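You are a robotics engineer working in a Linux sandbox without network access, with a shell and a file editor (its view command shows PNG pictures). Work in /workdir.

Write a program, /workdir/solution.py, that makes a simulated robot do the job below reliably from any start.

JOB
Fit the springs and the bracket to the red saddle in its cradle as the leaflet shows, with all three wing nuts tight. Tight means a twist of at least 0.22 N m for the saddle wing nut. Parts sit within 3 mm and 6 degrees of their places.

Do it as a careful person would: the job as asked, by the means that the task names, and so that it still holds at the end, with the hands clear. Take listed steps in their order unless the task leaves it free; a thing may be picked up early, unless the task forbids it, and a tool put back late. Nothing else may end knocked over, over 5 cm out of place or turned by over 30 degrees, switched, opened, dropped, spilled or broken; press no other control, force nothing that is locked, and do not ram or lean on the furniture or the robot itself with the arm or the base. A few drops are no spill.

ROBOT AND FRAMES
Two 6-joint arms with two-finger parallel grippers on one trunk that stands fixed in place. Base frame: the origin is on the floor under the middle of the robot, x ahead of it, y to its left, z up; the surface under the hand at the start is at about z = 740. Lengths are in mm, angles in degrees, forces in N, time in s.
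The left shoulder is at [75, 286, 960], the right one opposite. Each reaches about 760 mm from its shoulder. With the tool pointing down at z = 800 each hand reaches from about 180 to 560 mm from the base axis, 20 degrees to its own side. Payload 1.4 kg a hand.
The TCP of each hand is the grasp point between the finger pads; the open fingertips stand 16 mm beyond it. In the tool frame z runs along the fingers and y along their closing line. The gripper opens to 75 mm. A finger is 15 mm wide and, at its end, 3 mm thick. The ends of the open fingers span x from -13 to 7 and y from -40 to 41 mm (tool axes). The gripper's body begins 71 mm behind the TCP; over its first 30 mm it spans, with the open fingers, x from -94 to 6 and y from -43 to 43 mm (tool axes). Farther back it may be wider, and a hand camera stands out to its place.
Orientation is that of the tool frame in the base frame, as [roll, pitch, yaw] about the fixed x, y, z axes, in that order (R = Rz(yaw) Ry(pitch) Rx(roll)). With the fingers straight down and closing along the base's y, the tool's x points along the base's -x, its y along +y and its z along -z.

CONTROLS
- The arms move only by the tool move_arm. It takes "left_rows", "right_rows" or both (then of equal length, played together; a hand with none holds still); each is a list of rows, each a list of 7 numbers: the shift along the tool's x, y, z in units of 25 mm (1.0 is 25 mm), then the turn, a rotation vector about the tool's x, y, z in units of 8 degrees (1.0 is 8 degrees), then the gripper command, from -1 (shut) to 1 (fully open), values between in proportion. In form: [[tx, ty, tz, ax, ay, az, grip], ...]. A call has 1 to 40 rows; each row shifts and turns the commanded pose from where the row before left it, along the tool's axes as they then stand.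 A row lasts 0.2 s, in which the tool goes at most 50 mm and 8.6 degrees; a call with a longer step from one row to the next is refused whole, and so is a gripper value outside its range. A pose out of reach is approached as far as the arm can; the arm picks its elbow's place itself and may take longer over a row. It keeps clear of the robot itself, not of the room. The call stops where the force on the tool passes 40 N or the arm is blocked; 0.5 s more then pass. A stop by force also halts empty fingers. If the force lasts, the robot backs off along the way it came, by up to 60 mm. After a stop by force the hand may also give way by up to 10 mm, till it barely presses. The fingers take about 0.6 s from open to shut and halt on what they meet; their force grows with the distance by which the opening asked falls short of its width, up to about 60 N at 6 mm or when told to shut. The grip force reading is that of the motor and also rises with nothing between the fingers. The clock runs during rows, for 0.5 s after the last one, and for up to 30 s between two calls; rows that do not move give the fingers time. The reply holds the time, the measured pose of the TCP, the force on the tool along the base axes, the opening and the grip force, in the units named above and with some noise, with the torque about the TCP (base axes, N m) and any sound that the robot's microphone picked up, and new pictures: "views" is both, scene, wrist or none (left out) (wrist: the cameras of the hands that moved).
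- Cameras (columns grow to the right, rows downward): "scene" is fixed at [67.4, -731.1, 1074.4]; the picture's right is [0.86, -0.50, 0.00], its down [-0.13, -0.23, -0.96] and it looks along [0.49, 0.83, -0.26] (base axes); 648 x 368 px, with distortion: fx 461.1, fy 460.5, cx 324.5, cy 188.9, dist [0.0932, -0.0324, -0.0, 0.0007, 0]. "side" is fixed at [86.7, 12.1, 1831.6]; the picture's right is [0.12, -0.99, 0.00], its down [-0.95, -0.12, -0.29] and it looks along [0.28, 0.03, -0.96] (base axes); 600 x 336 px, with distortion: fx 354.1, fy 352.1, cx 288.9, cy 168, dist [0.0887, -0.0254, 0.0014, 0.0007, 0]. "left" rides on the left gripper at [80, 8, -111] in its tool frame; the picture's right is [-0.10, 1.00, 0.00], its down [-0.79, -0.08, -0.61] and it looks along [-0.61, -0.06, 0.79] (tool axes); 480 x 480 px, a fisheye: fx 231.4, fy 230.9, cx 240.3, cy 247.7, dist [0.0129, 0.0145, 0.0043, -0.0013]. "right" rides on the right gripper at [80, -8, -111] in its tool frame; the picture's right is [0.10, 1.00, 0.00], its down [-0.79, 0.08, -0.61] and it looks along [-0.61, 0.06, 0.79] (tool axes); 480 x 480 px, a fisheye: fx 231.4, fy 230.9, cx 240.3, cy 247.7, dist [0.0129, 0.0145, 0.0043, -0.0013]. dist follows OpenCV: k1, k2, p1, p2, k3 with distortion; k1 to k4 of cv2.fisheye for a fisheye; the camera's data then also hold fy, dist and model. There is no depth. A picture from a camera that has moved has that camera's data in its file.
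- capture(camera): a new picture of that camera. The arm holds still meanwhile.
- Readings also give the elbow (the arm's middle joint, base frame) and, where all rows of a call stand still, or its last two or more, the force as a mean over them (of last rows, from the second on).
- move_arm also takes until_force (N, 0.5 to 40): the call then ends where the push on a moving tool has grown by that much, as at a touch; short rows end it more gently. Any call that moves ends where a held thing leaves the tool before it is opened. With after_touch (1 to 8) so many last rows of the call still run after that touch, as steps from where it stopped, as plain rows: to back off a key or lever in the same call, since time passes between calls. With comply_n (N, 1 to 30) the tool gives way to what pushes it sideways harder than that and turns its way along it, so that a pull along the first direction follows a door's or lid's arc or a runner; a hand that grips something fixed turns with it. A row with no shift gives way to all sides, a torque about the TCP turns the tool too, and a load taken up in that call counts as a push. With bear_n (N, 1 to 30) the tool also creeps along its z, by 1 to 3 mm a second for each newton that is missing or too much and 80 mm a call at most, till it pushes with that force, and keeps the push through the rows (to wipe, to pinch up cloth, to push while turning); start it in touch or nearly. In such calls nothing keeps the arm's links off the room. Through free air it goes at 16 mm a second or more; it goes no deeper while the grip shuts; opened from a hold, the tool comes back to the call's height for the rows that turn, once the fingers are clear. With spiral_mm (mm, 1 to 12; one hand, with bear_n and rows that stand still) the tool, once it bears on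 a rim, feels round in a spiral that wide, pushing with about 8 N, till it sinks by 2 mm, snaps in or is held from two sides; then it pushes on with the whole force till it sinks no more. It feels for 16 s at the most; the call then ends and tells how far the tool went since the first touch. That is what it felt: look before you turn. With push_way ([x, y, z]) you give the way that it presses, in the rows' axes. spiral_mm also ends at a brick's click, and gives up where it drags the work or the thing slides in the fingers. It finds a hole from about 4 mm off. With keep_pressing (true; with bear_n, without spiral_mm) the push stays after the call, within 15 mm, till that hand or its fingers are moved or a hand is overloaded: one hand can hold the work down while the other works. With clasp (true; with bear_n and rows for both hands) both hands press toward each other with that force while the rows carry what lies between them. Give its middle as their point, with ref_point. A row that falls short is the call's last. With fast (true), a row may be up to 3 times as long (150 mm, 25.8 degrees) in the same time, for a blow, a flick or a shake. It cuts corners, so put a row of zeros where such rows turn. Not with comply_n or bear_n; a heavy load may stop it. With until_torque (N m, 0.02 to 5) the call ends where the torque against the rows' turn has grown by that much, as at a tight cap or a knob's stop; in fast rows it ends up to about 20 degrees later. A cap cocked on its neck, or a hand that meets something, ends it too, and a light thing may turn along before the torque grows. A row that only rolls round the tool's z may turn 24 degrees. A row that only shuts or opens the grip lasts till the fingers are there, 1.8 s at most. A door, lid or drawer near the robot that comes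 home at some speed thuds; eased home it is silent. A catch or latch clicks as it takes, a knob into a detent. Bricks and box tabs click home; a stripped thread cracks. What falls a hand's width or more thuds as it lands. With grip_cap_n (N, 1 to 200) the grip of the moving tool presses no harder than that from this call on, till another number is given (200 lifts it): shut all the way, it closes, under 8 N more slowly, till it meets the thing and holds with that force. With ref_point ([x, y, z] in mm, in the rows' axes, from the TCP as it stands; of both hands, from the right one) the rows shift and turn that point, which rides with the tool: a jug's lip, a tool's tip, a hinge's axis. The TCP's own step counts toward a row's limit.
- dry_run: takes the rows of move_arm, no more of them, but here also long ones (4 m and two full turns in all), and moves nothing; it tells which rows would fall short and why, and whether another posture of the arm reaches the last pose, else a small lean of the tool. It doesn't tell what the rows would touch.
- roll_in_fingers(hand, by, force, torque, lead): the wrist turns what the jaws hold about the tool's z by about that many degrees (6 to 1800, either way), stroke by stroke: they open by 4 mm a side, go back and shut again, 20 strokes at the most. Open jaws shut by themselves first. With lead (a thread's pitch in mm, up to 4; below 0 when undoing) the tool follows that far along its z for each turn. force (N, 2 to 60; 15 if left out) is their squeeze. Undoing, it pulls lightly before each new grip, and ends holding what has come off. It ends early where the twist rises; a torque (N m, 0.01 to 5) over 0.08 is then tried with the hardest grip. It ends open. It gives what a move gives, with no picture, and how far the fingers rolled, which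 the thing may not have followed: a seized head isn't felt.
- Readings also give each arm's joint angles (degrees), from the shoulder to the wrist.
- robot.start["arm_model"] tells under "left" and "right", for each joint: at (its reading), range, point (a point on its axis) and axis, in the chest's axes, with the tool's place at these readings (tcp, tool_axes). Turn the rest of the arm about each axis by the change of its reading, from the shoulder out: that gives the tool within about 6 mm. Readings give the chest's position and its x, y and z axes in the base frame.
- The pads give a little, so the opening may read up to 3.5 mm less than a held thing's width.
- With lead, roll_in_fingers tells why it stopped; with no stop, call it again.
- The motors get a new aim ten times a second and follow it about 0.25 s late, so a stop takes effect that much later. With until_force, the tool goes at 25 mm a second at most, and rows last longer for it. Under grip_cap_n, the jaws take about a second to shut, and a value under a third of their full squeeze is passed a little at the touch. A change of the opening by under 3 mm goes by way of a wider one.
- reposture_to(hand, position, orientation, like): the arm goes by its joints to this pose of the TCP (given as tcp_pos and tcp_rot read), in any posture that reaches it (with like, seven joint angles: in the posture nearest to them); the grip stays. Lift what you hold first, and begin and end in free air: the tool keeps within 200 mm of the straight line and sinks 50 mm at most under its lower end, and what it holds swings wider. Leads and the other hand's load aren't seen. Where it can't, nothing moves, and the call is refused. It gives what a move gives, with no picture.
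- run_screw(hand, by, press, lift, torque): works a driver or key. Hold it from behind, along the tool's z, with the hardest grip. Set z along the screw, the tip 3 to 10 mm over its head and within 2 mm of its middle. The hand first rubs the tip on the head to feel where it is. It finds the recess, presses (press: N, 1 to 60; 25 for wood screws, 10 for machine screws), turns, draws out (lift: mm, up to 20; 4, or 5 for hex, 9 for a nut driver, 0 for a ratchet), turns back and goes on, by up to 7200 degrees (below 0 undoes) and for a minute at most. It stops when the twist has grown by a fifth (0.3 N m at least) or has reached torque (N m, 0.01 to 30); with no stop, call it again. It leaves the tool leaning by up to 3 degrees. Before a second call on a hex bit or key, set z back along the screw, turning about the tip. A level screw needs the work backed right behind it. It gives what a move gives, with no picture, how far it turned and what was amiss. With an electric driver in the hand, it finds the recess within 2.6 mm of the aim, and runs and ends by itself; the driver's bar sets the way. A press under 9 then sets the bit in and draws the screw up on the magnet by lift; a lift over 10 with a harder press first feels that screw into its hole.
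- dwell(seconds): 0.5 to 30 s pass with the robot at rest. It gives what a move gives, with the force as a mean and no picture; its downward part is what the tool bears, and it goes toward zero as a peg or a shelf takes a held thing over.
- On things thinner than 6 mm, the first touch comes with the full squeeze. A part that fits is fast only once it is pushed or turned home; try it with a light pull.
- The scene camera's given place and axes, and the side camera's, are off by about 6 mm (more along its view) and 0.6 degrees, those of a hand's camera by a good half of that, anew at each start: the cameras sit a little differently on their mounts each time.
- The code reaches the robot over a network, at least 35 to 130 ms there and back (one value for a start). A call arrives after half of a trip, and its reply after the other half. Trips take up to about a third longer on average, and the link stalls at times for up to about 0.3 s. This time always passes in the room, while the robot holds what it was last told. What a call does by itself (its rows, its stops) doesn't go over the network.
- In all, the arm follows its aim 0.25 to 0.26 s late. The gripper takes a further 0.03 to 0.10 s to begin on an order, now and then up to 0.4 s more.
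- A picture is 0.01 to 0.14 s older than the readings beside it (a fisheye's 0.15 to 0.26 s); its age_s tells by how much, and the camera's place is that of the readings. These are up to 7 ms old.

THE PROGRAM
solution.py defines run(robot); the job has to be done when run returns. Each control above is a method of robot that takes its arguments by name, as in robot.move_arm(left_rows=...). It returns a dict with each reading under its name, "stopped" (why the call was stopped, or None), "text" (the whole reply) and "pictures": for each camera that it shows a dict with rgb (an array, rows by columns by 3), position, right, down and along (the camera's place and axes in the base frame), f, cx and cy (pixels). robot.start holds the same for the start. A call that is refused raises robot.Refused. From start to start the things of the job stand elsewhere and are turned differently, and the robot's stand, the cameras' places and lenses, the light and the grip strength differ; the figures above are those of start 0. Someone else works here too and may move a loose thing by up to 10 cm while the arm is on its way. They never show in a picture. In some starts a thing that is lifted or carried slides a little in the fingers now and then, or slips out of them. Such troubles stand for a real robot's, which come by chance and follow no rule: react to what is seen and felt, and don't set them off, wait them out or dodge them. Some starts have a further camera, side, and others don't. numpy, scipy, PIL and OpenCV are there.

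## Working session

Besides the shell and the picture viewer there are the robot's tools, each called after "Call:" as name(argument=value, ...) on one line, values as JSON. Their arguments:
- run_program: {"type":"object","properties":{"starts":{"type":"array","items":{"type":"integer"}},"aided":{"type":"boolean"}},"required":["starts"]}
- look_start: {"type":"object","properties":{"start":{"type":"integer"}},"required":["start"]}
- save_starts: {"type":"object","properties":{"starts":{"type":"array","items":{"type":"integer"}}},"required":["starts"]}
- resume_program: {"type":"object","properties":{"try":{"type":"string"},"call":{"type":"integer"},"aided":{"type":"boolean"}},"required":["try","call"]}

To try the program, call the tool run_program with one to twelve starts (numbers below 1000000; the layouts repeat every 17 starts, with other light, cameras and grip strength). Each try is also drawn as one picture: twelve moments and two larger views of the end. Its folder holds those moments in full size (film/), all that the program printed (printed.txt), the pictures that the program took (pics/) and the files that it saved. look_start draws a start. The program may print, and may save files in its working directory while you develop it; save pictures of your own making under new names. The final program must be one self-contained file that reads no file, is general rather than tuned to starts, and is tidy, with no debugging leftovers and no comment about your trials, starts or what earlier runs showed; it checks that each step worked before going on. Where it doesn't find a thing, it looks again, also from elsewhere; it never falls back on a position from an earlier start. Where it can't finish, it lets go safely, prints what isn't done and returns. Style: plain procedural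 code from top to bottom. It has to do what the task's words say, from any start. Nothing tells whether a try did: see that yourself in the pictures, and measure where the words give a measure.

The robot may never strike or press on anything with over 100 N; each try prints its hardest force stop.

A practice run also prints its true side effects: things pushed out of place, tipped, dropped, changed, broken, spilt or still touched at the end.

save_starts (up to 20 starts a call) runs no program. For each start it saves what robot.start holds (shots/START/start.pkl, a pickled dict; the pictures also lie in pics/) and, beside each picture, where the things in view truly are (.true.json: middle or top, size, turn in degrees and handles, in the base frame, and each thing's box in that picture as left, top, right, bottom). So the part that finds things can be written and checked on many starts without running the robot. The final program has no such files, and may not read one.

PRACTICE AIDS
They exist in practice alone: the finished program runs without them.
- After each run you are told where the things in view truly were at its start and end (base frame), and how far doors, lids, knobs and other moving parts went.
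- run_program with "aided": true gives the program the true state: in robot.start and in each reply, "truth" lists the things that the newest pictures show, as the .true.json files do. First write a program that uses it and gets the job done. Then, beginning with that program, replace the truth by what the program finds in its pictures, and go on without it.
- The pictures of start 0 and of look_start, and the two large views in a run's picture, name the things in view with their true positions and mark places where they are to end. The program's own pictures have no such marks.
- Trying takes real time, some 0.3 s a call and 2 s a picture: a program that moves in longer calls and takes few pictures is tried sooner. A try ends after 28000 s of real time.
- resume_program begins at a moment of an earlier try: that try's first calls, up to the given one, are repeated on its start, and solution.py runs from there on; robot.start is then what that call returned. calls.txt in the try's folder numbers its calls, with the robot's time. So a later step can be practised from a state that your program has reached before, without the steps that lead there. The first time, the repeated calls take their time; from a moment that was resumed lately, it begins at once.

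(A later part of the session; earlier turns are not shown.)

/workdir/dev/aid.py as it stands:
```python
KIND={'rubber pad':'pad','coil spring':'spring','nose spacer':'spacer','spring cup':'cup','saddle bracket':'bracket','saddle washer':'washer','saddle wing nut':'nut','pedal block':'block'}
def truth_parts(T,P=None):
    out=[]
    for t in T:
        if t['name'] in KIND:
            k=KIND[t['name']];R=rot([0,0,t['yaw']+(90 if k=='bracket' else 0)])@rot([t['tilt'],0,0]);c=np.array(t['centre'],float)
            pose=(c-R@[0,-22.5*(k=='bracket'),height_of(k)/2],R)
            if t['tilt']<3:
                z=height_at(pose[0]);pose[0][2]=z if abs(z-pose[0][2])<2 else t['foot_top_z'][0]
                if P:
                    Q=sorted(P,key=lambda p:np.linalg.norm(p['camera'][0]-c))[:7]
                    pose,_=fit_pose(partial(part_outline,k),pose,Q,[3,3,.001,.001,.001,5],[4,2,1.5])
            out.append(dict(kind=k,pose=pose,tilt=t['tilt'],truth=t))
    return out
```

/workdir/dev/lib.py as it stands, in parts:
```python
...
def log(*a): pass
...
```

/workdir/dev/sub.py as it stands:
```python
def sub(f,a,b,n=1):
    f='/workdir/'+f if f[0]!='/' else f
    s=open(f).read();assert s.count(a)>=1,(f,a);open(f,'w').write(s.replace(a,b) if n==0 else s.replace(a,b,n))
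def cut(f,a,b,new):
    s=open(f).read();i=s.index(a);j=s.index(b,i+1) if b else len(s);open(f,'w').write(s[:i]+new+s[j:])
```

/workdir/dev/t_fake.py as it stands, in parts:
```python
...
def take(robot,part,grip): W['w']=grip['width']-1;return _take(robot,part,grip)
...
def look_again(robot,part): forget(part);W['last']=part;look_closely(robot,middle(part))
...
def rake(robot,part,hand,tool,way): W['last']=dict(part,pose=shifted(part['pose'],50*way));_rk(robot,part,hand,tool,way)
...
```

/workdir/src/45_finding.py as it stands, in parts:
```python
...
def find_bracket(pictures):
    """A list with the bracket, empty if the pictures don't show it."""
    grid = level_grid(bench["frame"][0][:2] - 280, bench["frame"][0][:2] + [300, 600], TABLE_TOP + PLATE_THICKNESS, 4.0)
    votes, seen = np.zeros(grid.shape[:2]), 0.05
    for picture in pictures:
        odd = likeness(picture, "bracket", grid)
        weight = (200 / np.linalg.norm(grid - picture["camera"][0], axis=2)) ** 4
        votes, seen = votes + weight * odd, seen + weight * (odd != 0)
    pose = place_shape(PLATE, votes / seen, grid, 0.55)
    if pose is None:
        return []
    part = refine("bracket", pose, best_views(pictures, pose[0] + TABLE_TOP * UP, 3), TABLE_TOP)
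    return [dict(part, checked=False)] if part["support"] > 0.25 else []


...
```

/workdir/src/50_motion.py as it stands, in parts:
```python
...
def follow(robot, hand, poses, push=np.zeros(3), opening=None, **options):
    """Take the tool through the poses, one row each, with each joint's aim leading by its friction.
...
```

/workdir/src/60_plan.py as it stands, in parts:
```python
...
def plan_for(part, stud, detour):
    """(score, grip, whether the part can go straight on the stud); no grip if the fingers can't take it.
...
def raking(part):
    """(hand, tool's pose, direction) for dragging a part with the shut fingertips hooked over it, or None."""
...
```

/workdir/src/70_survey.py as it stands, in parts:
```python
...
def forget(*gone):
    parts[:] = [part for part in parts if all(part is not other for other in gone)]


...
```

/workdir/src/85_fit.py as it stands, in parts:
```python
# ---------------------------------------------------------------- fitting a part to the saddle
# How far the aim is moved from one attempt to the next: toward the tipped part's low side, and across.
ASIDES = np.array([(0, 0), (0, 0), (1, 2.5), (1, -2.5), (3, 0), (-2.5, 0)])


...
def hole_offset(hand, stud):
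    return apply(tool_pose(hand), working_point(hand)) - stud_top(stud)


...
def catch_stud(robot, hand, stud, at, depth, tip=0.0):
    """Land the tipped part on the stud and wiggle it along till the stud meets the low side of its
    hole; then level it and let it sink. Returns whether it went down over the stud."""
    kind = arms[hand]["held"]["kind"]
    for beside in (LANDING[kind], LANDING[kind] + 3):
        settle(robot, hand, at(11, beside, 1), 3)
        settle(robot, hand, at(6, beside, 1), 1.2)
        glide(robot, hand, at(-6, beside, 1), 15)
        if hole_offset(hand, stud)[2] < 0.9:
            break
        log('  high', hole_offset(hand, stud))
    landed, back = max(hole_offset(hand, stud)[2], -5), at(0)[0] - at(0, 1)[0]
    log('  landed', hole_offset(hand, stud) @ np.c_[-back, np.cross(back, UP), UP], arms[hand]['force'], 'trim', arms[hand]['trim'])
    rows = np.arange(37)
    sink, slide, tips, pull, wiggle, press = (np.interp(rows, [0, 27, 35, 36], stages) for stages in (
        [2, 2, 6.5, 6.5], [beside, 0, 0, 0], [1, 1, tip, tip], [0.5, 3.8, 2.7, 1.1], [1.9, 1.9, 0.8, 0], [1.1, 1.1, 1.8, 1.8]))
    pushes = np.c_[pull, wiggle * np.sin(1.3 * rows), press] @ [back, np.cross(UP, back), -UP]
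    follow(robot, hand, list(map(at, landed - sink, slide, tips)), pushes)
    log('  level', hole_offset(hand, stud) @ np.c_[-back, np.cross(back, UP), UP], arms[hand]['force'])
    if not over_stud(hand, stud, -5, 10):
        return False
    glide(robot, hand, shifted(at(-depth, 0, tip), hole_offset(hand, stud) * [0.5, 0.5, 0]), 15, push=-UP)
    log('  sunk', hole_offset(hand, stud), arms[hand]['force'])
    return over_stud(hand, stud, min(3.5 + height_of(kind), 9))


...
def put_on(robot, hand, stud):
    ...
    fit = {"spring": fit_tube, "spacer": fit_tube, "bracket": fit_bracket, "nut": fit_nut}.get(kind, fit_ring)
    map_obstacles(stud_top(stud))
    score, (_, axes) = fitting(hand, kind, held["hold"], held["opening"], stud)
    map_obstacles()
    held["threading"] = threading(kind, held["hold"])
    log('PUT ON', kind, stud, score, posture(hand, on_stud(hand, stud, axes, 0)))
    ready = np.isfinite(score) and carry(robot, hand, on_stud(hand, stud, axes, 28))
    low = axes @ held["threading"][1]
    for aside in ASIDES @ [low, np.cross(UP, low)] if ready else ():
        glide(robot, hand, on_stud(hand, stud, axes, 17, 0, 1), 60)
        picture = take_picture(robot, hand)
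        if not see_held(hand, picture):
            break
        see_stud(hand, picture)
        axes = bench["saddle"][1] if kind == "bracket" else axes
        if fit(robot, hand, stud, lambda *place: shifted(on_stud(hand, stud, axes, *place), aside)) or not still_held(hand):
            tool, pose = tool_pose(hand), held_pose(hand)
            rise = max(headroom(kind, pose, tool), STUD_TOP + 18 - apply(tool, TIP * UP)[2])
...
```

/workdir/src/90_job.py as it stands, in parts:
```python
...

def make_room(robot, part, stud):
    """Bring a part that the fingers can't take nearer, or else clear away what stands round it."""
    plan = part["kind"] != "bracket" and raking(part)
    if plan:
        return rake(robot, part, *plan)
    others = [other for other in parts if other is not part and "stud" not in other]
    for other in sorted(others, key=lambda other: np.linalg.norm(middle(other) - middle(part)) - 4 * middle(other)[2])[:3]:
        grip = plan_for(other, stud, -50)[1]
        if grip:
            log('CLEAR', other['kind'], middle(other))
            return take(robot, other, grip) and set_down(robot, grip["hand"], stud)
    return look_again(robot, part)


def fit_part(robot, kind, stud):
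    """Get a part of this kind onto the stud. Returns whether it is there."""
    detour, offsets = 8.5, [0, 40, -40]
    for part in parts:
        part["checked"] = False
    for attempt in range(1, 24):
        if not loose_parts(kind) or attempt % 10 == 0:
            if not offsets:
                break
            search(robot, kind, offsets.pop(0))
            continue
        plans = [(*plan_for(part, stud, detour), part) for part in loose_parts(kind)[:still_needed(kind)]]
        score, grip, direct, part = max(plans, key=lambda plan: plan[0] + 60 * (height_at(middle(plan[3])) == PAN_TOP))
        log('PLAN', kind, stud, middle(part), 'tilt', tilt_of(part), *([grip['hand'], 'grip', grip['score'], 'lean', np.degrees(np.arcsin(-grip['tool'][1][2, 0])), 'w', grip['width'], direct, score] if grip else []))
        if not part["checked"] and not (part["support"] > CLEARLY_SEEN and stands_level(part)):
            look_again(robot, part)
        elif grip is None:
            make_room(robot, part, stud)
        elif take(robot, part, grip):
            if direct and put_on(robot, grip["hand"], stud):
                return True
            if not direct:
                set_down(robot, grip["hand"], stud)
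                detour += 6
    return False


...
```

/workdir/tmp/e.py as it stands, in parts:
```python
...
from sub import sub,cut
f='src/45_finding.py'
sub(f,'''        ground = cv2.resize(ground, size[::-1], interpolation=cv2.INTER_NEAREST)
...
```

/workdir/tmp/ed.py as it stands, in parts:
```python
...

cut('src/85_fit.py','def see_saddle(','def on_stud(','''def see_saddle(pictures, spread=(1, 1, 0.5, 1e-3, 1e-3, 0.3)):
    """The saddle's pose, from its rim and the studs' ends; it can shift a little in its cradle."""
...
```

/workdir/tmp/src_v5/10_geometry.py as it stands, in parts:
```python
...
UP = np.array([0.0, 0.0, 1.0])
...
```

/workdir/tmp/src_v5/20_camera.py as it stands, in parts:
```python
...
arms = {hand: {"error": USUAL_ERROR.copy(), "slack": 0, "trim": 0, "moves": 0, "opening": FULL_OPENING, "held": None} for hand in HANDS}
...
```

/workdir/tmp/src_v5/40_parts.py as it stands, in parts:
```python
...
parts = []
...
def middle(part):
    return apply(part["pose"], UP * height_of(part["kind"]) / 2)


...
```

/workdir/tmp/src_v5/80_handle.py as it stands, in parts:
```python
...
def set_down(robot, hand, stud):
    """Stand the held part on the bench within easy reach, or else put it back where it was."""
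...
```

View /workdir/tmp/a.png

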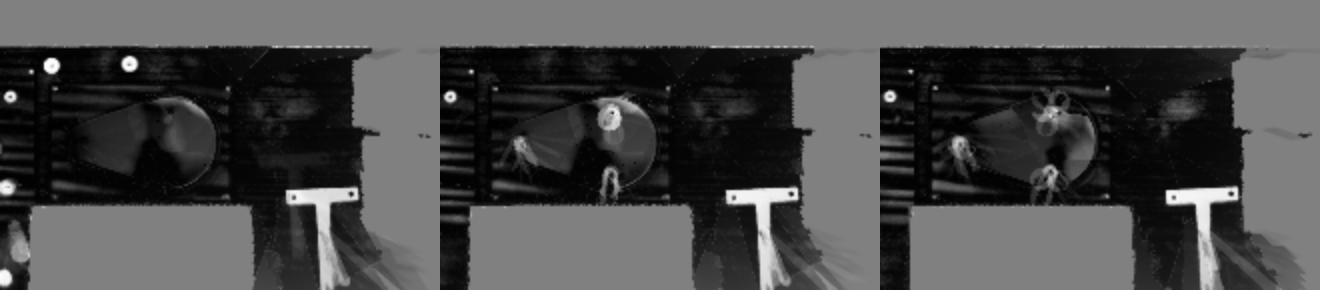

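```bash
cd /workdir; export OMP_NUM_THREADS=1 OPENBLAS_NUM_THREADS=1; python - <<'E'
import sys;sys.path.insert(0,'dev')
from sub import sub,cut
sub('src/45_finding.py','bench["frame"][0][:2] + [300, 600]','bench["frame"][0][:2] + [400, 600]')
sub('src/45_finding.py','grid, 0.55)','grid, 0.42)')
cut('src/90_job.py','def make_room','def fit_part','''def make_room(robot, part, stud):
    """Clear away what keeps the fingers from a part, or else drag it nearer."""
    plan = part["kind"] != "bracket" and raking(part)
    others = [other for other in parts if other is not part and "stud" not in other]
    for other in sorted(others, key=lambda other: np.linalg.norm(middle(other) - middle(part)) - 4 * middle(other)[2])[:3]:
        forget(other)
        hinders = not plan or plan_for(part, stud, 0)[1]
        parts.append(other)
        grip = plan_for(other, stud, -50)[1]
        if hinders and grip:
            log('CLEAR', other['kind'], middle(other))
            return take(robot, other, grip) and set_down(robot, grip["hand"], stud)
    return rake(robot, part, *plan) if plan else look_again(robot, part)


''')
sub('src/90_job.py','range(1, 24)','range(1, 30)')
sub('src/85_fit.py','''# How far the aim is moved from one attempt to the next: toward the tipped part's low side, and across.
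ASIDES = np.array([(0, 0), (0, 0), (1, 2.5), (1, -2.5), (3, 0), (-2.5, 0)])
''','''# From one attempt to the next: how far the aim is moved toward the tipped part's low side and across,
# and how much harder a pad or a cup is pressed on the stud.
ATTEMPTS = [(0, 0, 1.2), (0, 0, 0), (0, 0, 2.5), (1, 2.5, 1.2), (1, -2.5, 1.2), (3, 0, 0), (-2.5, 0, 1.2)]
''')
sub('src/85_fit.py','''    rows = np.arange(37)
    sink, slide, tips, pull, wiggle, press = (np.interp(rows, [0, 27, 35, 36], stages) for stages in (
        [2, 2, 6.5, 6.5], [beside, 0, 0, 0], [1, 1, tip, tip], [0.5, 3.8, 2.7, 1.1], [1.9, 1.9, 0.8, 0], [1.1, 1.1, 1.8, 1.8]))
''','''    rows = np.arange(40)
    sink, slide, tips, pull, wiggle, press = (np.interp(rows, [0, 30, 38, 39], stages) for stages in (
        [2, 2, 6.5, 6.5], [beside, 0, 0, 0], [1, 1, tip, tip], [0.5, 3.8, 2.7, 1.1], [1.9, 1.9, 0.8, 0],
        [1.1 + firmer / 2, 1.1 + firmer, 1.8, 1.8]))
''')
sub('src/85_fit.py','''    kind = arms[hand]["held"]["kind"]
    for beside in''','''    kind, firmer = arms[hand]["held"]["kind"], arms[hand]["held"]["firmer"]
    for beside in''')
sub('src/85_fit.py','''    follow(robot, hand, list(map(at, landed - sink, slide, tips)), pushes)
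''','''    poses = list(map(at, landed - sink, slide, tips))
    follow(robot, hand, poses[:31], pushes[:31])
    log('  pulled in', hole_offset(hand, stud) @ np.c_[-back, np.cross(back, UP), UP], arms[hand]['force'] @ np.c_[-back, np.cross(back, UP), UP], firmer)
    follow(robot, hand, poses[31:], pushes[31:])
''')
sub('src/85_fit.py','''    for aside in ASIDES @ [low, np.cross(UP, low)] if ready else ():
''','''    for along, across, firmer in ATTEMPTS if ready else ():
        aside, held["firmer"] = along * low + across * np.cross(UP, low), firmer * (kind in ("pad", "cup"))
''')
E
sleep 20; cat tmp/fake.txt; tail -3 tmp/log.txt; pgrep -f t_fake; cat dev/t_fake.py
```

```text
[756 0]     twist 3.00 -2.95 [0 0 0] 0.00 62.00
[757 0]     twist 4.50 -4.45 [0 0 0] 0.00 62.00
[758 0] FITTED nut 1 1.00 
10441
import sys;sys.path.insert(0,'/workdir/dev')
exec(open('/workdir/dev/lib.py').read())
for f in ['rec.py','fake.py']: exec(compile(open('/workdir/dev/'+f).read(),f,'exec'))
os.chdir('/workdir/tmp');[os.path.exists(f) and os.remove(f) for f in ('log.txt','log.pkl')]
D=sys.argv[1] if len(sys.argv)>1 else '007_start42'
PICS=good_pics(D);dump=lambda **k:0
survey=lambda robot:list(PICS)
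_sp,_se,_ss=spot_part,seated,see_saddle
def spot_part(kind,pose,*a): _sp(kind,pose,*a);return pose
def seated(*a): _se(*a);return 1.5
def see_saddle(*a): _ss(*a);return bench['rest']
_take=take;W={'w':0}
def take(robot,part,grip): W['w']=grip['width']-1;return _take(robot,part,grip)
_look=look_closely
def look_closely(robot,place):
    if 'looked' not in W: _look(robot,place);W['looked']=1
    if 'last' in W: p=W.pop('last');parts.append(dict(p,checked=True));map_obstacles()
def look_again(robot,part): forget(part);W['last']=part;look_closely(robot,middle(part))
_let=let_go
def let_go(robot,hand,*a):
    h=arms[hand]['held']
    if h: W['last']=dict(kind=h['kind'],pose=(np.r_[held_pose(hand)[0][:2],height_at(held_pose(hand)[0])],np.eye(3)),support=.7,rough=0)
    _let(robot,hand,*a)
leaning=lambda *a:np.zeros(6)
FRICTION=FRICTION*0.01
_rk=rake
def rake(robot,part,hand,tool,way): W['last']=dict(part,pose=shifted(part['pose'],50*way));_rk(robot,part,hand,tool,way)
_fn=fit_nut
def fit_nut(*a): _fn(*a);return True
_tg=tighten
def tighten(robot,nut): _tg(robot,nut);pull_tight(robot,'left',nut['pose'][0],3);return True
run(fake_robot())
```

```bash
cd /workdir; export OMP_NUM_THREADS=1 OPENBLAS_NUM_THREADS=1; sleep 15; tail -3 tmp/log.txt; pkill -f t_fake; sed -i "s/^R14=.*/R14=[r for r in sorted(os.listdir('runs')) if r[:3] in os.environ.get('RUNS','017').split()]/" dev/t_look.py; time ( (timeout 45 python dev/t_fake.py 007_start38; python dev/t_look.py 0 > tmp/look0.txt) &  python dev/t_look.py 1 > tmp/look1.txt; wait); cat tmp/look?.txt | cut -c1-150; grep -A4 "pulled in" tmp/log.txt | head; tail -2 tmp/log.txt
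```

```text
[780 0]   spot nut [0.56 1.91 2.06] [ 0.26 -0.72 -0.76] sup 0.19 
[780 0] SET DOWN nut [343.55 -51.95 763.86] [ 30.27  32.77 119.52  13.9  -41.18 -72.86]
[784 0]   set [341.92 -46.39 748.58] 0.76 [0 0 0]
start256 1194 [515.  19.]   MISSED saddle wing nut [514.0, 19.0, 831.0] t0 d1
ok, wrong, false, missed [65  0  0  1]
start257 1024 [ 373. -335.]   nut[385, -328, 755] d13 t26 g166 s0.35 TRUE nut [381.0, -327.0, 754.0] 37
  by edges washer [ 186.25 -101.01  740.  ] 0.8260867029773911 0.35796644610743367 [ 187.69 -103.7   750.88] 0.2553011050460803
  by edges washer [ 288.25 -149.01  749.  ] 0.821751641685188 0.4237978860929415 [ 288.32 -149.68  760.4 ] 0.40172806167909375
start267 1041 [516. -81.]   MISSED saddle wing nut [515.0, -83.0, 831.0] t0 d1
start269 304 [ 335. -147.]   MISSED coil spring [359.0, -203.0, 754.0] t90 d61
start269 413 [ 389. -216.]   MISSED pedal block [395.0, -285.0, 776.0] t0 d68
ok, wrong, false, missed [53  1  0  3]
[22 0]   pulled in [ 1.48 -0.34 -7.15] [0. 0. 0.] 1.20
[23 0]   level [  1.18  -0.42 -11.17] [0 0 0]
[24 0]   sunk [  0.29   1.24 -12.7 ] [0 0 0]
[25 0]   lowered [ 0.36  1.29 -0.7 ] [0 0 0] 31
[33 0]   saddle [-0.83 -0.91  1.45] -0.19 sup 0.07
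--
[68 0]   pulled in [ 1.17  0.11 -7.3 ] [0. 0. 0.] 1.20
[69 0]   level [  0.9    0.07 -11.68] [0 0 0]
[70 0]   sunk [  0.19   0.9  -12.77] [0 0 0]
[71 0]   lowered [ 0.3   0.98 -0.77] [0 0 0] 31
[173 0] SET DOWN spring [ 350.11 -104.22  783.3 ] [ 17.    25.22 134.73  -2.16 -52.   -65.72]
[176 0]   set [350.74 -95.38 746.02] 0.06 [0 0 0]
real	3m27.295s
user	5m36.467s
sys	0m2.778s
```

```bash
cd /workdir; export OMP_NUM_THREADS=1 OPENBLAS_NUM_THREADS=1; python dev/t_look.py 017_start269 304 -v 2>&1 | tail -40; wc -l src/*; ls runs | tail -30
```

```text
start269 304 [ 335. -147.]   washer[306, -14, 750] d135 t0 g88 s0.68 TRUE washer [304.0, -12.0, 750.0] 0
  MISSED coil spring [359.0, -203.0, 754.0] t90 d61
ok, wrong, false, missed [1 0 0 1]
   129 src/10_geometry.py
   334 src/20_camera.py
    92 src/30_bench.py
   150 src/40_parts.py
   295 src/45_finding.py
   285 src/50_motion.py
   288 src/60_plan.py
   187 src/70_survey.py
   158 src/80_handle.py
   346 src/85_fit.py
    89 src/90_job.py
  2353 total
014_start233
014_start236
015_start238
015_start239
015_start240
015_start241
015_start242
015_start244
015_start246
015_start247
015_start248
015_start250
015_start253
015_start254
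016_start239
016_start241
016_start248
017_start256
017_start257
017_start258
017_start260
017_start262
017_start263
017_start264
017_start265
017_start266
017_start267
017_start268
017_start269
018_start267
```

```bash
cd /workdir; cat src/70_survey.py src/45_finding.py
```

```text
# ---------------------------------------------------------------- looking round
# Postures of the left arm that look down from high up; the right arm mirrors them.
HIGH_VIEWS = np.array([[-50.0, 20, 85, 60, 0, 0], [-55, 27, 80, 62, -20, 60], [-15, 25, 78, 55, 20, -60],
                       [-10, 10, 95, 60, 0, 0]])
# Closer views, as (x and y in the saddle's frame, distance, tilt, lean to the side, roll).
CLOSE_VIEWS = {"right": [(-90, -450, 190, 0, 0, 0), (40, -470, 200, 10, 15, -50), (200, -400, 190, 20, 0, 0),
                         (220, -290, 190, 20, -10, 35), (60, -300, 170, 10, 0, 0), (0, -330, 190, 0, 20, 70),
                         (-110, -300, 170, 0, -15, -60), (-120, -160, 180, 10, 0, 0), (30, -190, 190, 20, -10, -30),
                         (0, -60, 220, 25, 10, 30)],
               "left": [(0, 330, 230, 0, 0, 0), (20, 300, 230, 15, -15, -60), (0, 80, 200, 0, 15, 60),
                        (40, 60, 190, 20, 0, 0), (-120, 40, 190, 0, -10, -40), (0, -60, 200, 5, -20, -60),
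                        (-120, -130, 180, 0, 0, 0), (10, -150, 190, 20, 10, 40), (-70, -280, 190, 15, 0, 0),
                        (50, -280, 200, 25, -10, -25)]}
# The share of a part's outline that has to show for it to count as clearly seen.
CLEARLY_SEEN = 0.38


def view_posture(hand, target, distance, tilt, side=0, roll=0):
    """The posture nearest to the wished view of the target, or None."""
    heading = heading_to(hand, target)
    sight = rot([0, -15, 0]) @ UP
    costs, poses = [], []
    for more in range(-10, 51, 5):
        for share in (1, 0.5, 0):
            axes = rot(heading * UP) @ rot([side * share, 0, 0]) @ pointing(0, tilt + more, roll * share)
            for farther in range(0, 200, 15):
                costs.append(abs(more) / 10 + farther / 30 + 3 * (1 - share))
                poses.append((target - axes @ (MOUNT[hand][0] + sight * (distance + farther)), axes))
    poses = stack(poses)
    free = (joint_room(hand, poses) > 5) & (np.minimum(*clearance(poses, FULL_OPENING)) > 22)
    free &= rigid_postures(hand, poses)[:, 2] > STRETCHED_ELBOW - 5
    best = np.where(free, costs, np.inf).argmin()
    return posture(hand, (poses[0][best], poses[1][best])) if free.any() else None


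def look_at(robot, hand, target, *view):
    """A list with the picture of the target from this view, empty if the arm can't take it."""
    goal = view_posture(hand, target, *view)
    if goal is None or not travel(robot, hand, goal, FULL_OPENING):
        return []
    return [take_picture(robot, hand)]


def stack_top(stud):
    """The height up to which the fitted parts cover the stud."""
    return max([PAN_TOP] + [SEATS["washer"] if part["kind"] == "bracket" else SEATS[part["kind"]] + height_of(part["kind"])
                            for part in parts if "stud" in part and (part["stud"] == stud or part["kind"] == "bracket")])


def studs_outline(eye):
    """The edges of the studs' ends, as far as no part hides them."""
    outline = []
    for stud in range(3):
        top = np.r_[STUDS[stud], STUD_TOP]
        points, tangents, outward, channel = part_outline("stud", eye - top)[0]
        bare = points[:, 2] > max(stack_top(stud) - STUD_TOP, -25)
        outline.append((points[bare] + top, tangents[bare], outward[bare], channel))
    return outline


def place_bench(pictures):
    rough = find_saddle(pictures)
    if rough:
        pose, _ = fit_pose(saddle_outline, rough, pictures, [20, 20, 5, 1e-3, 1e-3, 5], [8, 4, 2, 1.5])
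        bench["saddle"] = pose[0] * [1, 1, 0], pose[1]
        bench["frame"] = pose[0] * [1, 1, 0], np.eye(3)
        map_bench()
    return rough


def close_views(robot, offset=0):
    map_obstacles(wary=True)
    return [picture for hand, views in CLOSE_VIEWS.items() for x, y, *view in views
            for picture in look_at(robot, hand, apply(bench["frame"], [x + offset, y + offset, TABLE_TOP]), *view)]


def survey(robot):
    """Look at the bench from many sides, calibrate the arms and find the saddle. Returns the pictures."""
    pictures = []
    for hand, other, mirror in (("left", "right", 1), ("right", "left", [-1, 1, 1, 1, -1, -1])):
        play(robot, other, paced(other, [arms[other]["aim"], PARKED[other]]))
        for goal in HIGH_VIEWS * mirror:
            play(robot, hand, paced(hand, [arms[hand]["aim"], goal]))
            pictures.append(take_picture(robot, hand))
    if not place_bench(calibrate(pictures, match_features(pictures), (10, 5, 2, 1))):
        return None
    pictures += close_views(robot)
    matches = match_features(pictures)
    place_bench(calibrate(pictures, matches, (10, 5, 2, 1)))
    pictures = calibrate(pictures, matches, (3, 1.5, 0.7, 0.4, 0.4), height_at)
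    if not place_bench(pictures):
        return None
    near = [p for p in pictures if np.linalg.norm(p["camera"][0] - bench["frame"][0] - STUD_TOP * UP) < 330]
    bench["saddle"], _ = fit_pose(studs_outline, bench["saddle"], near, [3, 3, 1e-3, 1e-3, 1e-3, 1], [4, 3, 2, 1.5])
    bench["home"] = bench["rest"] = bench["saddle"]
    return pictures


def forget(*gone):
    parts[:] = [part for part in parts if all(part is not other for other in gone)]


def note_parts(pictures, place=None):
    """Add the parts that the pictures show, round the place or anywhere, to those that are known."""
    found = [] if any(part["kind"] == "bracket" for part in parts) else find_bracket(pictures)
    for part in parts + found:
        if part["kind"] == "bracket" or "stud" in part:
            explain(pictures, part)
    found += find_parts(pictures, [kind for kind in COUNTS if kind != "bracket" and still_needed(kind)], place)
    if pictures and sum(part["kind"] == "washer" for part in parts + found) < COUNTS["washer"]:
        found += find_washer_on_edge(pictures, place)
    for part in found:
        part["checked"] = place is not None and np.linalg.norm((middle(part) - place)[:2]) < 40
        near = 16 if part["checked"] or part["support"] > CLEARLY_SEEN else 30
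        same = [other for other in parts if "stud" not in other and np.linalg.norm(middle(other) - middle(part)) < near]
        if part["checked"] or all(part["support"] > other["support"] for other in same):
            forget(*same)
            parts.append(part)
            log('  found', part['kind'], middle(part), 'tilt', tilt_of(part), 'sup', part['support'], 'area', part.get('area'))
    for kind in COUNTS:
        surplus = loose_parts(kind)[still_needed(kind):]
        forget(*(part for part in surplus if part["support"] < CLEARLY_SEEN or not (part["checked"] or stands_level(part))))
    map_obstacles()


@cache
def viewpoints(hand):
    """Tool poses all round the origin, from which the hand's camera sees it, and the camera's places."""
    sights = [rot([aside, up, 0]) @ UP for aside, up in ((0, -15), (0, 5), (-30, -14), (30, -14))]
    poses, eyes = [], []
    for heading, tilt, spin, sight in product(range(0, 360, 20), (20, 35, 50, 63), range(-120, 121, 30), sights):
        axes = pointing(heading, tilt, spin) @ swing(sight, UP)
        for distance in (125, 150, 180, 220, 270, 330):
            eyes.append(-distance * axes @ sight)
            poses.append((eyes[-1] - axes @ MOUNT[hand][0], axes))
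    return stack(poses), np.array(eyes)


def look_round(robot, hand, place, count):
    """Pictures of a place from near by, and from as many sides as can be."""
    poses, eyes = viewpoints(hand)
    poses = shifted(poses, place)
    q = rigid_postures(hand, poses)
    choices = np.flatnonzero((joint_room(hand, poses) > 6) & (q[:, 2] > STRETCHED_ELBOW))
    choices = choices[np.minimum(*clearance((poses[0][choices], poses[1][choices]), FULL_OPENING)) > 18]
    lines = place + eyes[choices, None] * np.linspace(0.2, 1, 30)[:, None]
    hidden = (height_at(lines, bench["blocks"]) > lines[..., 2] - 8).any(1)
    q, eyes = q[choices], eyes[choices]
    cost = np.linalg.norm(eyes, axis=1) + 150 * hidden + np.abs(q[:, 4:]) @ [0.4, 0.15]
    pictures = []
    for _ in range(min(count, len(choices))):
        best = (cost + 0.4 * np.abs(q - arms[hand]["q"]).max(1)).argmin()
        cost += 2.2 * np.maximum(70 - angle(eyes, eyes[best]), 0)
        if travel(robot, hand, posture(hand, (poses[0][choices[best]], poses[1][choices[best]])), FULL_OPENING):
            pictures.append(take_picture(robot, hand))
    return pictures


def look_closely(robot, place):
    """Look at a place from several sides and note the parts round it."""
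    log('LOOK', place)
    map_obstacles(wary=True)
    place = np.r_[place[:2], BOARD_TOP + 8]
    note_parts(look_round(robot, nearest_hand(place), place, 4), place)


def look_again(robot, part):
    forget(part)
    look_closely(robot, middle(part))


def still_needed(kind):
    return COUNTS[kind] - sum(part["kind"] == kind and "stud" in part for part in parts)


def search(robot, kind, offset):
    """Look over the whole bench anew for parts of this kind."""
    log('SEARCH', kind)
    forget(*(part for other in COUNTS if other == kind or not still_needed(other) for part in loose_parts(other)))
    note_parts(close_views(robot, offset))


def loose_parts(kind):
    """The loose parts of this kind, the most clearly seen first."""
    return sorted((part for part in parts if part["kind"] == kind and "stud" not in part), key=lambda part: -part["support"])


# ---------------------------------------------------------------- finding parts in pictures

# Each kind's map of evidence, and how much a wood-like look counts against it: steel mirrors the wood.
LOOKS = {"pad": (0, 0.4), "cup": (1, 0.3), "spring": (3, 0.8), "spacer": (2, 0.15), "washer": (2, 1.0),
         "nut": (2, 0.12), "bracket": (3, 1.0), "any": (3, 1.0)}
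LEAST_AREA = {"pad": 150, "cup": 50, "spring": 250, "spacer": 200, "washer": 50, "nut": 40}
PATCH_STEP = 1.5


def evidence(picture):
    """Maps that are positive where the picture shows something black, brass, steel or any of these,
    negative where it shows the wood or the saddle, and zero where the background is unknown."""
    if "evidence" not in picture:
        size = picture["open"].shape
        pixels = np.stack(np.meshgrid(np.arange(1.5, size[1], 4), np.arange(1.5, size[0], 4)), axis=-1)
        ground = height_at(on_level(picture, pixels, TABLE_TOP + 5))
        tall = cv2.dilate(bench["heights"], np.ones((19, 19)))
        for z in np.arange(TABLE_TOP, picture["camera"][0][2], 25):
            ground[height_at(on_level(picture, pixels, z), tall) > max(z, RIM_TOP + 2)] = 0
        ground = cv2.resize(ground, size[::-1], interpolation=cv2.INTER_NEAREST)
        pan = cv2.resize(np.float32(height_at(on_level(picture, pixels, RIM_TOP)) == PAN_TOP), size[::-1]) > 0.9
        known = cv2.erode(picture["open"] * (ground > 0), np.ones((5, 5))) > 0
        light = cv2.dilate(ground, np.ones((15, 15))) > TABLE_TOP
        shades = np.log(picture["smooth"] / np.float32(255 * 128) + 0.04)
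        warmth, green = shades @ np.float32([1, 0, -1]), shades @ np.float32([-0.7, 1, -0.3])
        maps = np.zeros((*size, 4), np.float32)
        for region in (known & light, known & ~light):
            wood = region & (ground < PAN_TOP) & (green > -0.15)
            if wood.sum() > 500:
                greener = green[region] - np.median(green[wood])
                odd = np.maximum(1 - warmth[region] / np.median(warmth[wood]), 0) / 0.25 + greener / 0.04 - 1.3
                odd = np.where(pan[region], np.maximum(odd, green[region] / 0.1 + 2.7), odd)
                black = (np.median(shades[wood, 1]) - shades[region, 1] - 0.45) / 0.15
                brass = (greener - 0.075) / 0.025
                looks = np.c_[np.maximum(black, -0.3), brass, np.minimum(-brass, np.maximum(-black, 0.4)), odd]
                maps[region] = np.minimum(looks, odd[:, None])
        picture["evidence"] = np.int16(100 * np.clip(maps, -1, 1))
        for stud in range(3):
            explain([picture], {"kind": "stud", "pose": (stud_top(stud), np.eye(3))})
    return picture["evidence"]


def likeness(picture, kind, points):
    value = sample(evidence(picture), project(picture, points))[..., LOOKS[kind][0]] / np.float32(100)
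    return np.maximum(value, LOOKS[kind][1] * value)


def silhouette(picture, part):
    mask = np.zeros_like(picture["open"])
    pixels = np.int32(np.clip(project(picture, apply(part["pose"], skin(part["kind"], 0.8))) + 0.5, 0, len(mask) - 1))
    mask[pixels[:, 1], pixels[:, 0]] = 1
    return cv2.morphologyEx(mask, cv2.MORPH_CLOSE, np.ones((3, 3)))


def explain(pictures, part):
    """Take a known part out of the pictures' evidence."""
    for picture in pictures:
        maps, covered = evidence(picture), cv2.dilate(silhouette(picture, part), np.ones((5, 5))) > 0
        maps[covered & (maps[..., 3] > 0)] = 0


def best_views(pictures, place, count=6):
    """The nearest pictures that show the place, from as many sides as can be."""
    ring = place + 20 * circle(12)
    sights = np.array([place - picture["camera"][0] for picture in pictures])
    shown = np.array([(likeness(picture, "any", ring) != 0).mean() for picture in pictures])
    merit, chosen = (shown > 0.3) * shown / np.linalg.norm(sights, axis=1), []
    while len(chosen) < count and merit.max() > 0:
        chosen.append(merit.argmax())
        merit *= np.minimum(1, 0.6 + angle(sights, sights[chosen[-1]]) / 50)
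        merit[chosen[-1]] = 0
    return [pictures[i] for i in chosen]


@cache
def attitudes(kind):
    """The orientations in which a loose part may lie, the upright ones first."""
    found = []
    for tilt in np.arange(0, 91 if kind in TWO_WAY else 181, 22.5):
        for heading in np.linspace(0, 360, int(15.5 * np.sin(np.radians(tilt))) + 1, endpoint=False):
            found += [rot(heading * UP) @ rot([0, tilt, 0]) @ rot(spin * UP)
                      for spin in range(0, 180, 180 if kind != "nut" else 30 if tilt else 15)]
    return np.array(found)


@cache
def filling(kind):
    """Points all through a part, a little short of its surface."""
    points = np.moveaxis(np.mgrid[-21:21.1:1.2, -21:21.1:1.2, 1:height_of(kind):1.3], 0, 3).reshape(-1, 3)
    return points[solid(kind, points[:, None] + 0.35 * np.vstack([np.eye(3), -np.eye(3)])).all(1)]


def resting_heights(bodies, spots):
    """How high the middle of each body lies when it is lowered onto the bench at each spot."""
    ground = height_at(spots.mean(0) + level_grid([-64, -64], [65, 65], 0), bench["ground"])
    if np.ptp(ground) == 0:
        return np.tile(ground.max() - bodies[..., 2].min(1), (len(spots), 1))
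    cells = np.int32(np.round(bodies[..., :2])) @ [129, 1]
    return np.array([(ground.ravel()[cells + start] - bodies[..., 2]).max(1)
                     for start in np.int32(np.round(spots - spots.mean(0))[:, :2] + 64) @ [129, 1]])


def match_shape(kind, place, views, turns, reach):
    """For each spot within reach of the place and each orientation: where the part's middle would
    rest, and the area of its silhouette that looks like it."""
    centre = UP * height_of(kind) / 2
    flat = level_grid(place[:2] - reach, place[:2] + reach + 1, 0, 2.0).reshape(-1, 3)
    heights = resting_heights((skin(kind, 5) - centre) @ np.swapaxes(turns, 1, 2), flat)
    spots = np.float32(flat[:, None] + (heights[..., None] if reach else place[2]) * UP)
    bodies = np.float32(filling(kind) - centre) @ np.float32(np.swapaxes(turns, 1, 2))
    half, origin = int(np.linalg.norm(bodies[0], axis=1).max() * 1.15 / PATCH_STEP) + 1, spots.mean((0, 1), float)
    gain = 0.0
    for view in views:
        sight = origin - view["camera"][0]
        axes = swing(UP, sight)

        def cells(offsets, limit):
            u, v, depth = np.moveaxis(offsets @ np.float32(axes / [PATCH_STEP, PATCH_STEP, np.linalg.norm(sight)]), 2, 0)
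            row, column = (np.int32(np.clip(w / (1 + depth), -limit, limit) + (limit + 0.5)) for w in (u, v))
            return row * (2 * limit + 1) + column

        side = PATCH_STEP * (half + reach)
        patch = likeness(view, kind, origin + level_grid([-side] * 2, [side + 1] * 2, 0, PATCH_STEP) @ axes.T)
        shapes = np.zeros((len(turns), (2 * half + 1) ** 2), np.float32)
        np.put_along_axis(shapes, cells(bodies, half), 1, axis=1)
        windows = np.lib.stride_tricks.sliding_window_view(patch, (2 * half + 1,) * 2).reshape(-1, shapes.shape[1])
        gain = gain + np.take_along_axis(windows @ shapes.T, cells(spots - np.float32(origin), reach), axis=0)
    return spots, gain * PATCH_STEP ** 2 / len(views)


def tilt_of(part):
    tilt = angle(part["pose"][1][:, 2], UP)
    return min(tilt, 180 - tilt) if part["kind"] in TWO_WAY else tilt


def toppled(kind, pose, floor):
    """The pose in which the part comes to rest on a level floor."""
    if angle(pose[1][:, 2], UP) < 30:
        return np.r_[pose[0][:2], floor], swing(pose[1][:, 2], UP) @ pose[1]
    centre, turn = UP * filling(kind)[:, 2].mean(), pose[1]
    body = skin(kind, 3) - centre
    for step in np.repeat([4, 2, 1], [12, 3, 3]):
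        turn = max([turn] + [rot(step * way) @ turn for way in circle(12)], key=lambda t: (body @ t[2]).min())
    return np.r_[apply(pose, centre)[:2], floor - (body @ turn[2]).min()] - turn @ centre, turn


def refine(kind, pose, views, floor=None):
    """The part fitted to the edges in the pictures: at rest on a level floor, or else leaning on a step."""
    spread = [3, 3, 1.5, 10, 10, 10]
    if floor:
        pose, spread = toppled(kind, pose, floor), [3, 3, 1e-3, 1e-3, 1e-3, 10]
    pose, support = fit_pose(partial(part_outline, kind), pose, views, spread, [5, 4, 3, 2, 1.5])
    if kind in TWO_WAY and pose[1][2, 2] < 0:
        pose = compose(pose, (height_of(kind) * UP, rot([180, 0, 0])))
    return {"kind": kind, "pose": pose, "support": support, "floor": floor}


def likely_area(part, views):
    return match_shape(part["kind"], middle(part), views, part["pose"][1][None], 0)[1].item()


def prior(part):
    """How likely a part is to lie like this: it has to rest on the bench, and most stand upright."""
    body = apply(part["pose"], skin(part["kind"], 3))
    gaps = body[:, 2] - height_at(body)
    feet = np.float32(body[gaps < 2.5, :2])
    if len(feet) < 3 or cv2.pointPolygonTest(cv2.convexHull(feet), middle(part)[:2], True) < -2:
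        return 0.7
    return np.interp(tilt_of(part), [0.1, 1, 125, 150], [1.2, 1, 1, 0.8])


def coiled(tube, views):
    """Whether the brightness swings along the side of a tube: a spring's coils show, the spacer is smooth."""
    swings = []
    for view in views:
        facing = circle(48)[np.argsort(circle(48) @ local(tube["pose"], view["camera"][0]))[-14:]]
        lines = apply(tube["pose"], 11 * facing[:, None] + np.arange(3, 37)[:, None] * UP)
        shades = np.log(colours(view, project(view, lines))[..., 2] + 0.1).mean(0)
        swings.append(np.median(np.abs(shades[6:] - 2 * shades[3:-3] + shades[:-6])))
    return np.percentile(swings, 70) > 0.033


def identify(place, kinds, pictures):
    """The part, of one of these kinds, that the pictures show near the place, or None."""
    views, guesses, found = best_views(pictures, place), [], []
    for kind in kinds if len(views) > 1 else ():
        turns = attitudes(kind)
        spots, gain = match_shape(kind, place, views, turns, 14)
        stances = np.digitize(angle(turns[:, :, 2], UP), [1, 60, 80, 120, 179])
        for stance in set(stances):
            spot, turn = np.unravel_index((gain * (stances == stance)).argmax(), gain.shape)
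            pose = spots[spot, turn] - turns[turn][:, 2] * height_of(kind) / 2, turns[turn]
            guesses.append((gain[spot, turn] * (1 + 0.2 * (stance == 0)), kind, pose))
    guesses.sort(key=lambda guess: -guess[0])
    for gain, kind, pose in guesses[:8]:
        if gain > max(50, 0.7 * guesses[0][0]):
            body = apply(pose, skin(kind, 3))
            ground = height_at(body, bench["ground"])
            gaps = body[:, 2] - ground
            around = height_at(body[gaps < gaps.min() + 12, None] + 2 * circle(4))
            floors = {ground[gaps.argmin()], ground.min()}
            if pose[1][2, 2] < 0.8 or PAN_TOP in floors or np.ptp(around) > 1:
                floors.add(None)
            found += [refine(kind, pose, views, floor) for floor in floors]
    for part in found:
        if part["kind"] in ("spring", "spacer") and "spring" in kinds:
            kind = "spring" if coiled(part, views) else "spacer"
            part.update(refine(kind, part["pose"], views, part["floor"]))
        part["area"] = likely_area(part, views)
        part["merit"] = part["area"] * (0.3 + part["support"]) * prior(part)
    best = max(found, key=lambda part: part["merit"], default=None)
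    return best if best and best["support"] > 0.17 and best["area"] > LEAST_AREA[best["kind"]] else None


def find_bracket(pictures):
    """A list with the bracket, empty if the pictures don't show it."""
    grid = level_grid(bench["frame"][0][:2] - 280, bench["frame"][0][:2] + [400, 600], TABLE_TOP + PLATE_THICKNESS, 4.0)
    votes, seen = np.zeros(grid.shape[:2]), 0.05
    for picture in pictures:
        odd = likeness(picture, "bracket", grid)
        weight = (200 / np.linalg.norm(grid - picture["camera"][0], axis=2)) ** 4
        votes, seen = votes + weight * odd, seen + weight * (odd != 0)
    pose = place_shape(PLATE, votes / seen, grid, 0.42)
    if pose is None:
        return []
    part = refine("bracket", pose, best_views(pictures, pose[0] + TABLE_TOP * UP, 3), TABLE_TOP)
    return [dict(part, checked=False)] if part["support"] > 0.25 else []


def oddness(pictures, places):
    """How well the pictures agree that each place is filled by something other than the bench, from 0 to 1."""
    votes, seen = 0.0, 0.3
    for picture in pictures:
        odd = likeness(picture, "any", places)
        weight = (200 / np.linalg.norm(places - picture["camera"][0], axis=1)) ** 2
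        votes, seen = votes + weight * odd, seen + weight * (odd != 0)
    return np.maximum(votes / seen, 0) * (seen > 1)


def bench_spots(near):
    """A grid of spots on the bench, and those of them where to look for parts: anywhere or near a place."""
    spots = apply(bench["frame"], level_grid([TABLE_FRONT, -620], [TABLE_BACK, 440], 0, 3.0))
    spots[..., 2] = height_at(spots)
    wanted = (spots[..., 2] > 0) & (spots[..., 2] <= PAN_TOP)
    return spots, wanted if near is None else wanted & (np.linalg.norm((spots - near)[..., :2], axis=2) < 130)


def find_parts(pictures, kinds, near):
    """All the parts of these kinds that the pictures show."""
    spots, wanted = bench_spots(near)
    layers, untried, found = np.array([spots + z * UP for z in (3, 12, 38)]), np.tile(wanted, (3, 1, 1)), []
    while untried.any():
        filled = np.zeros(untried.shape, np.float32)
        filled[untried] = oddness(pictures, layers[untried])
        untried &= filled > 0
        mass = cv2.GaussianBlur(np.moveaxis(filled, 0, 2), (0, 0), 2.5)
        if mass.max() < 0.12:
            break
        row, column, layer = np.unravel_index(mass.argmax(), mass.shape)
        place = layers[layer, row, column]
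        part = identify(place, kinds, pictures)
        untried &= np.linalg.norm(layers - place, axis=3) > 12
        if part:
            found.append(part)
            explain(pictures, part)
    return found


def find_by_edges(kind, turns, spots, hints, pictures):
    """A list with a part that rests in one of these orientations near one of the best hinted spots, if any."""
    outline, shifts = partial(part_outline, kind), level_grid([-10, -10], [11, 11], 0).reshape(-1, 3)
    centre = UP * height_of(kind) / 2
    for _ in range(4):
        views = best_views(pictures, spots[hints.argmax()], 4) if hints.max(initial=0) > 0.1 else []
        if len(views) < 2:
            break
        place = spots[hints.argmax()]
        poses = [(place - turn @ centre * [1, 1, 0] - (skin(kind, 3) @ turn[2]).min() * UP, turn) for turn in turns]
        match = np.array([edge_match(outline, pose, views, shifts) for pose in poses])
        turn, shift = np.unravel_index(match.argmax(), match.shape)
        part = refine(kind, shifted(poses[turn], shifts[shift]), views)
        log('  by edges', kind, place, hints.max(), match.max(), middle(part), part['support'])
        if part["support"] > 0.33:
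            return [part]
        hints = hints * (np.linalg.norm(spots - place, axis=1) > 12)
    return []


def find_washer_on_edge(pictures, near):
    """The faces of a washer that stands on its edge mirror the wood, and only its crest stands out."""
    spots, wanted = bench_spots(near)
    turns = [rot(yaw * UP) @ rot([0, 90, 0]) for yaw in range(0, 180, 10)]
    return find_by_edges("washer", turns, spots[wanted], oddness(pictures, spots[wanted] + 20 * UP), pictures)
```

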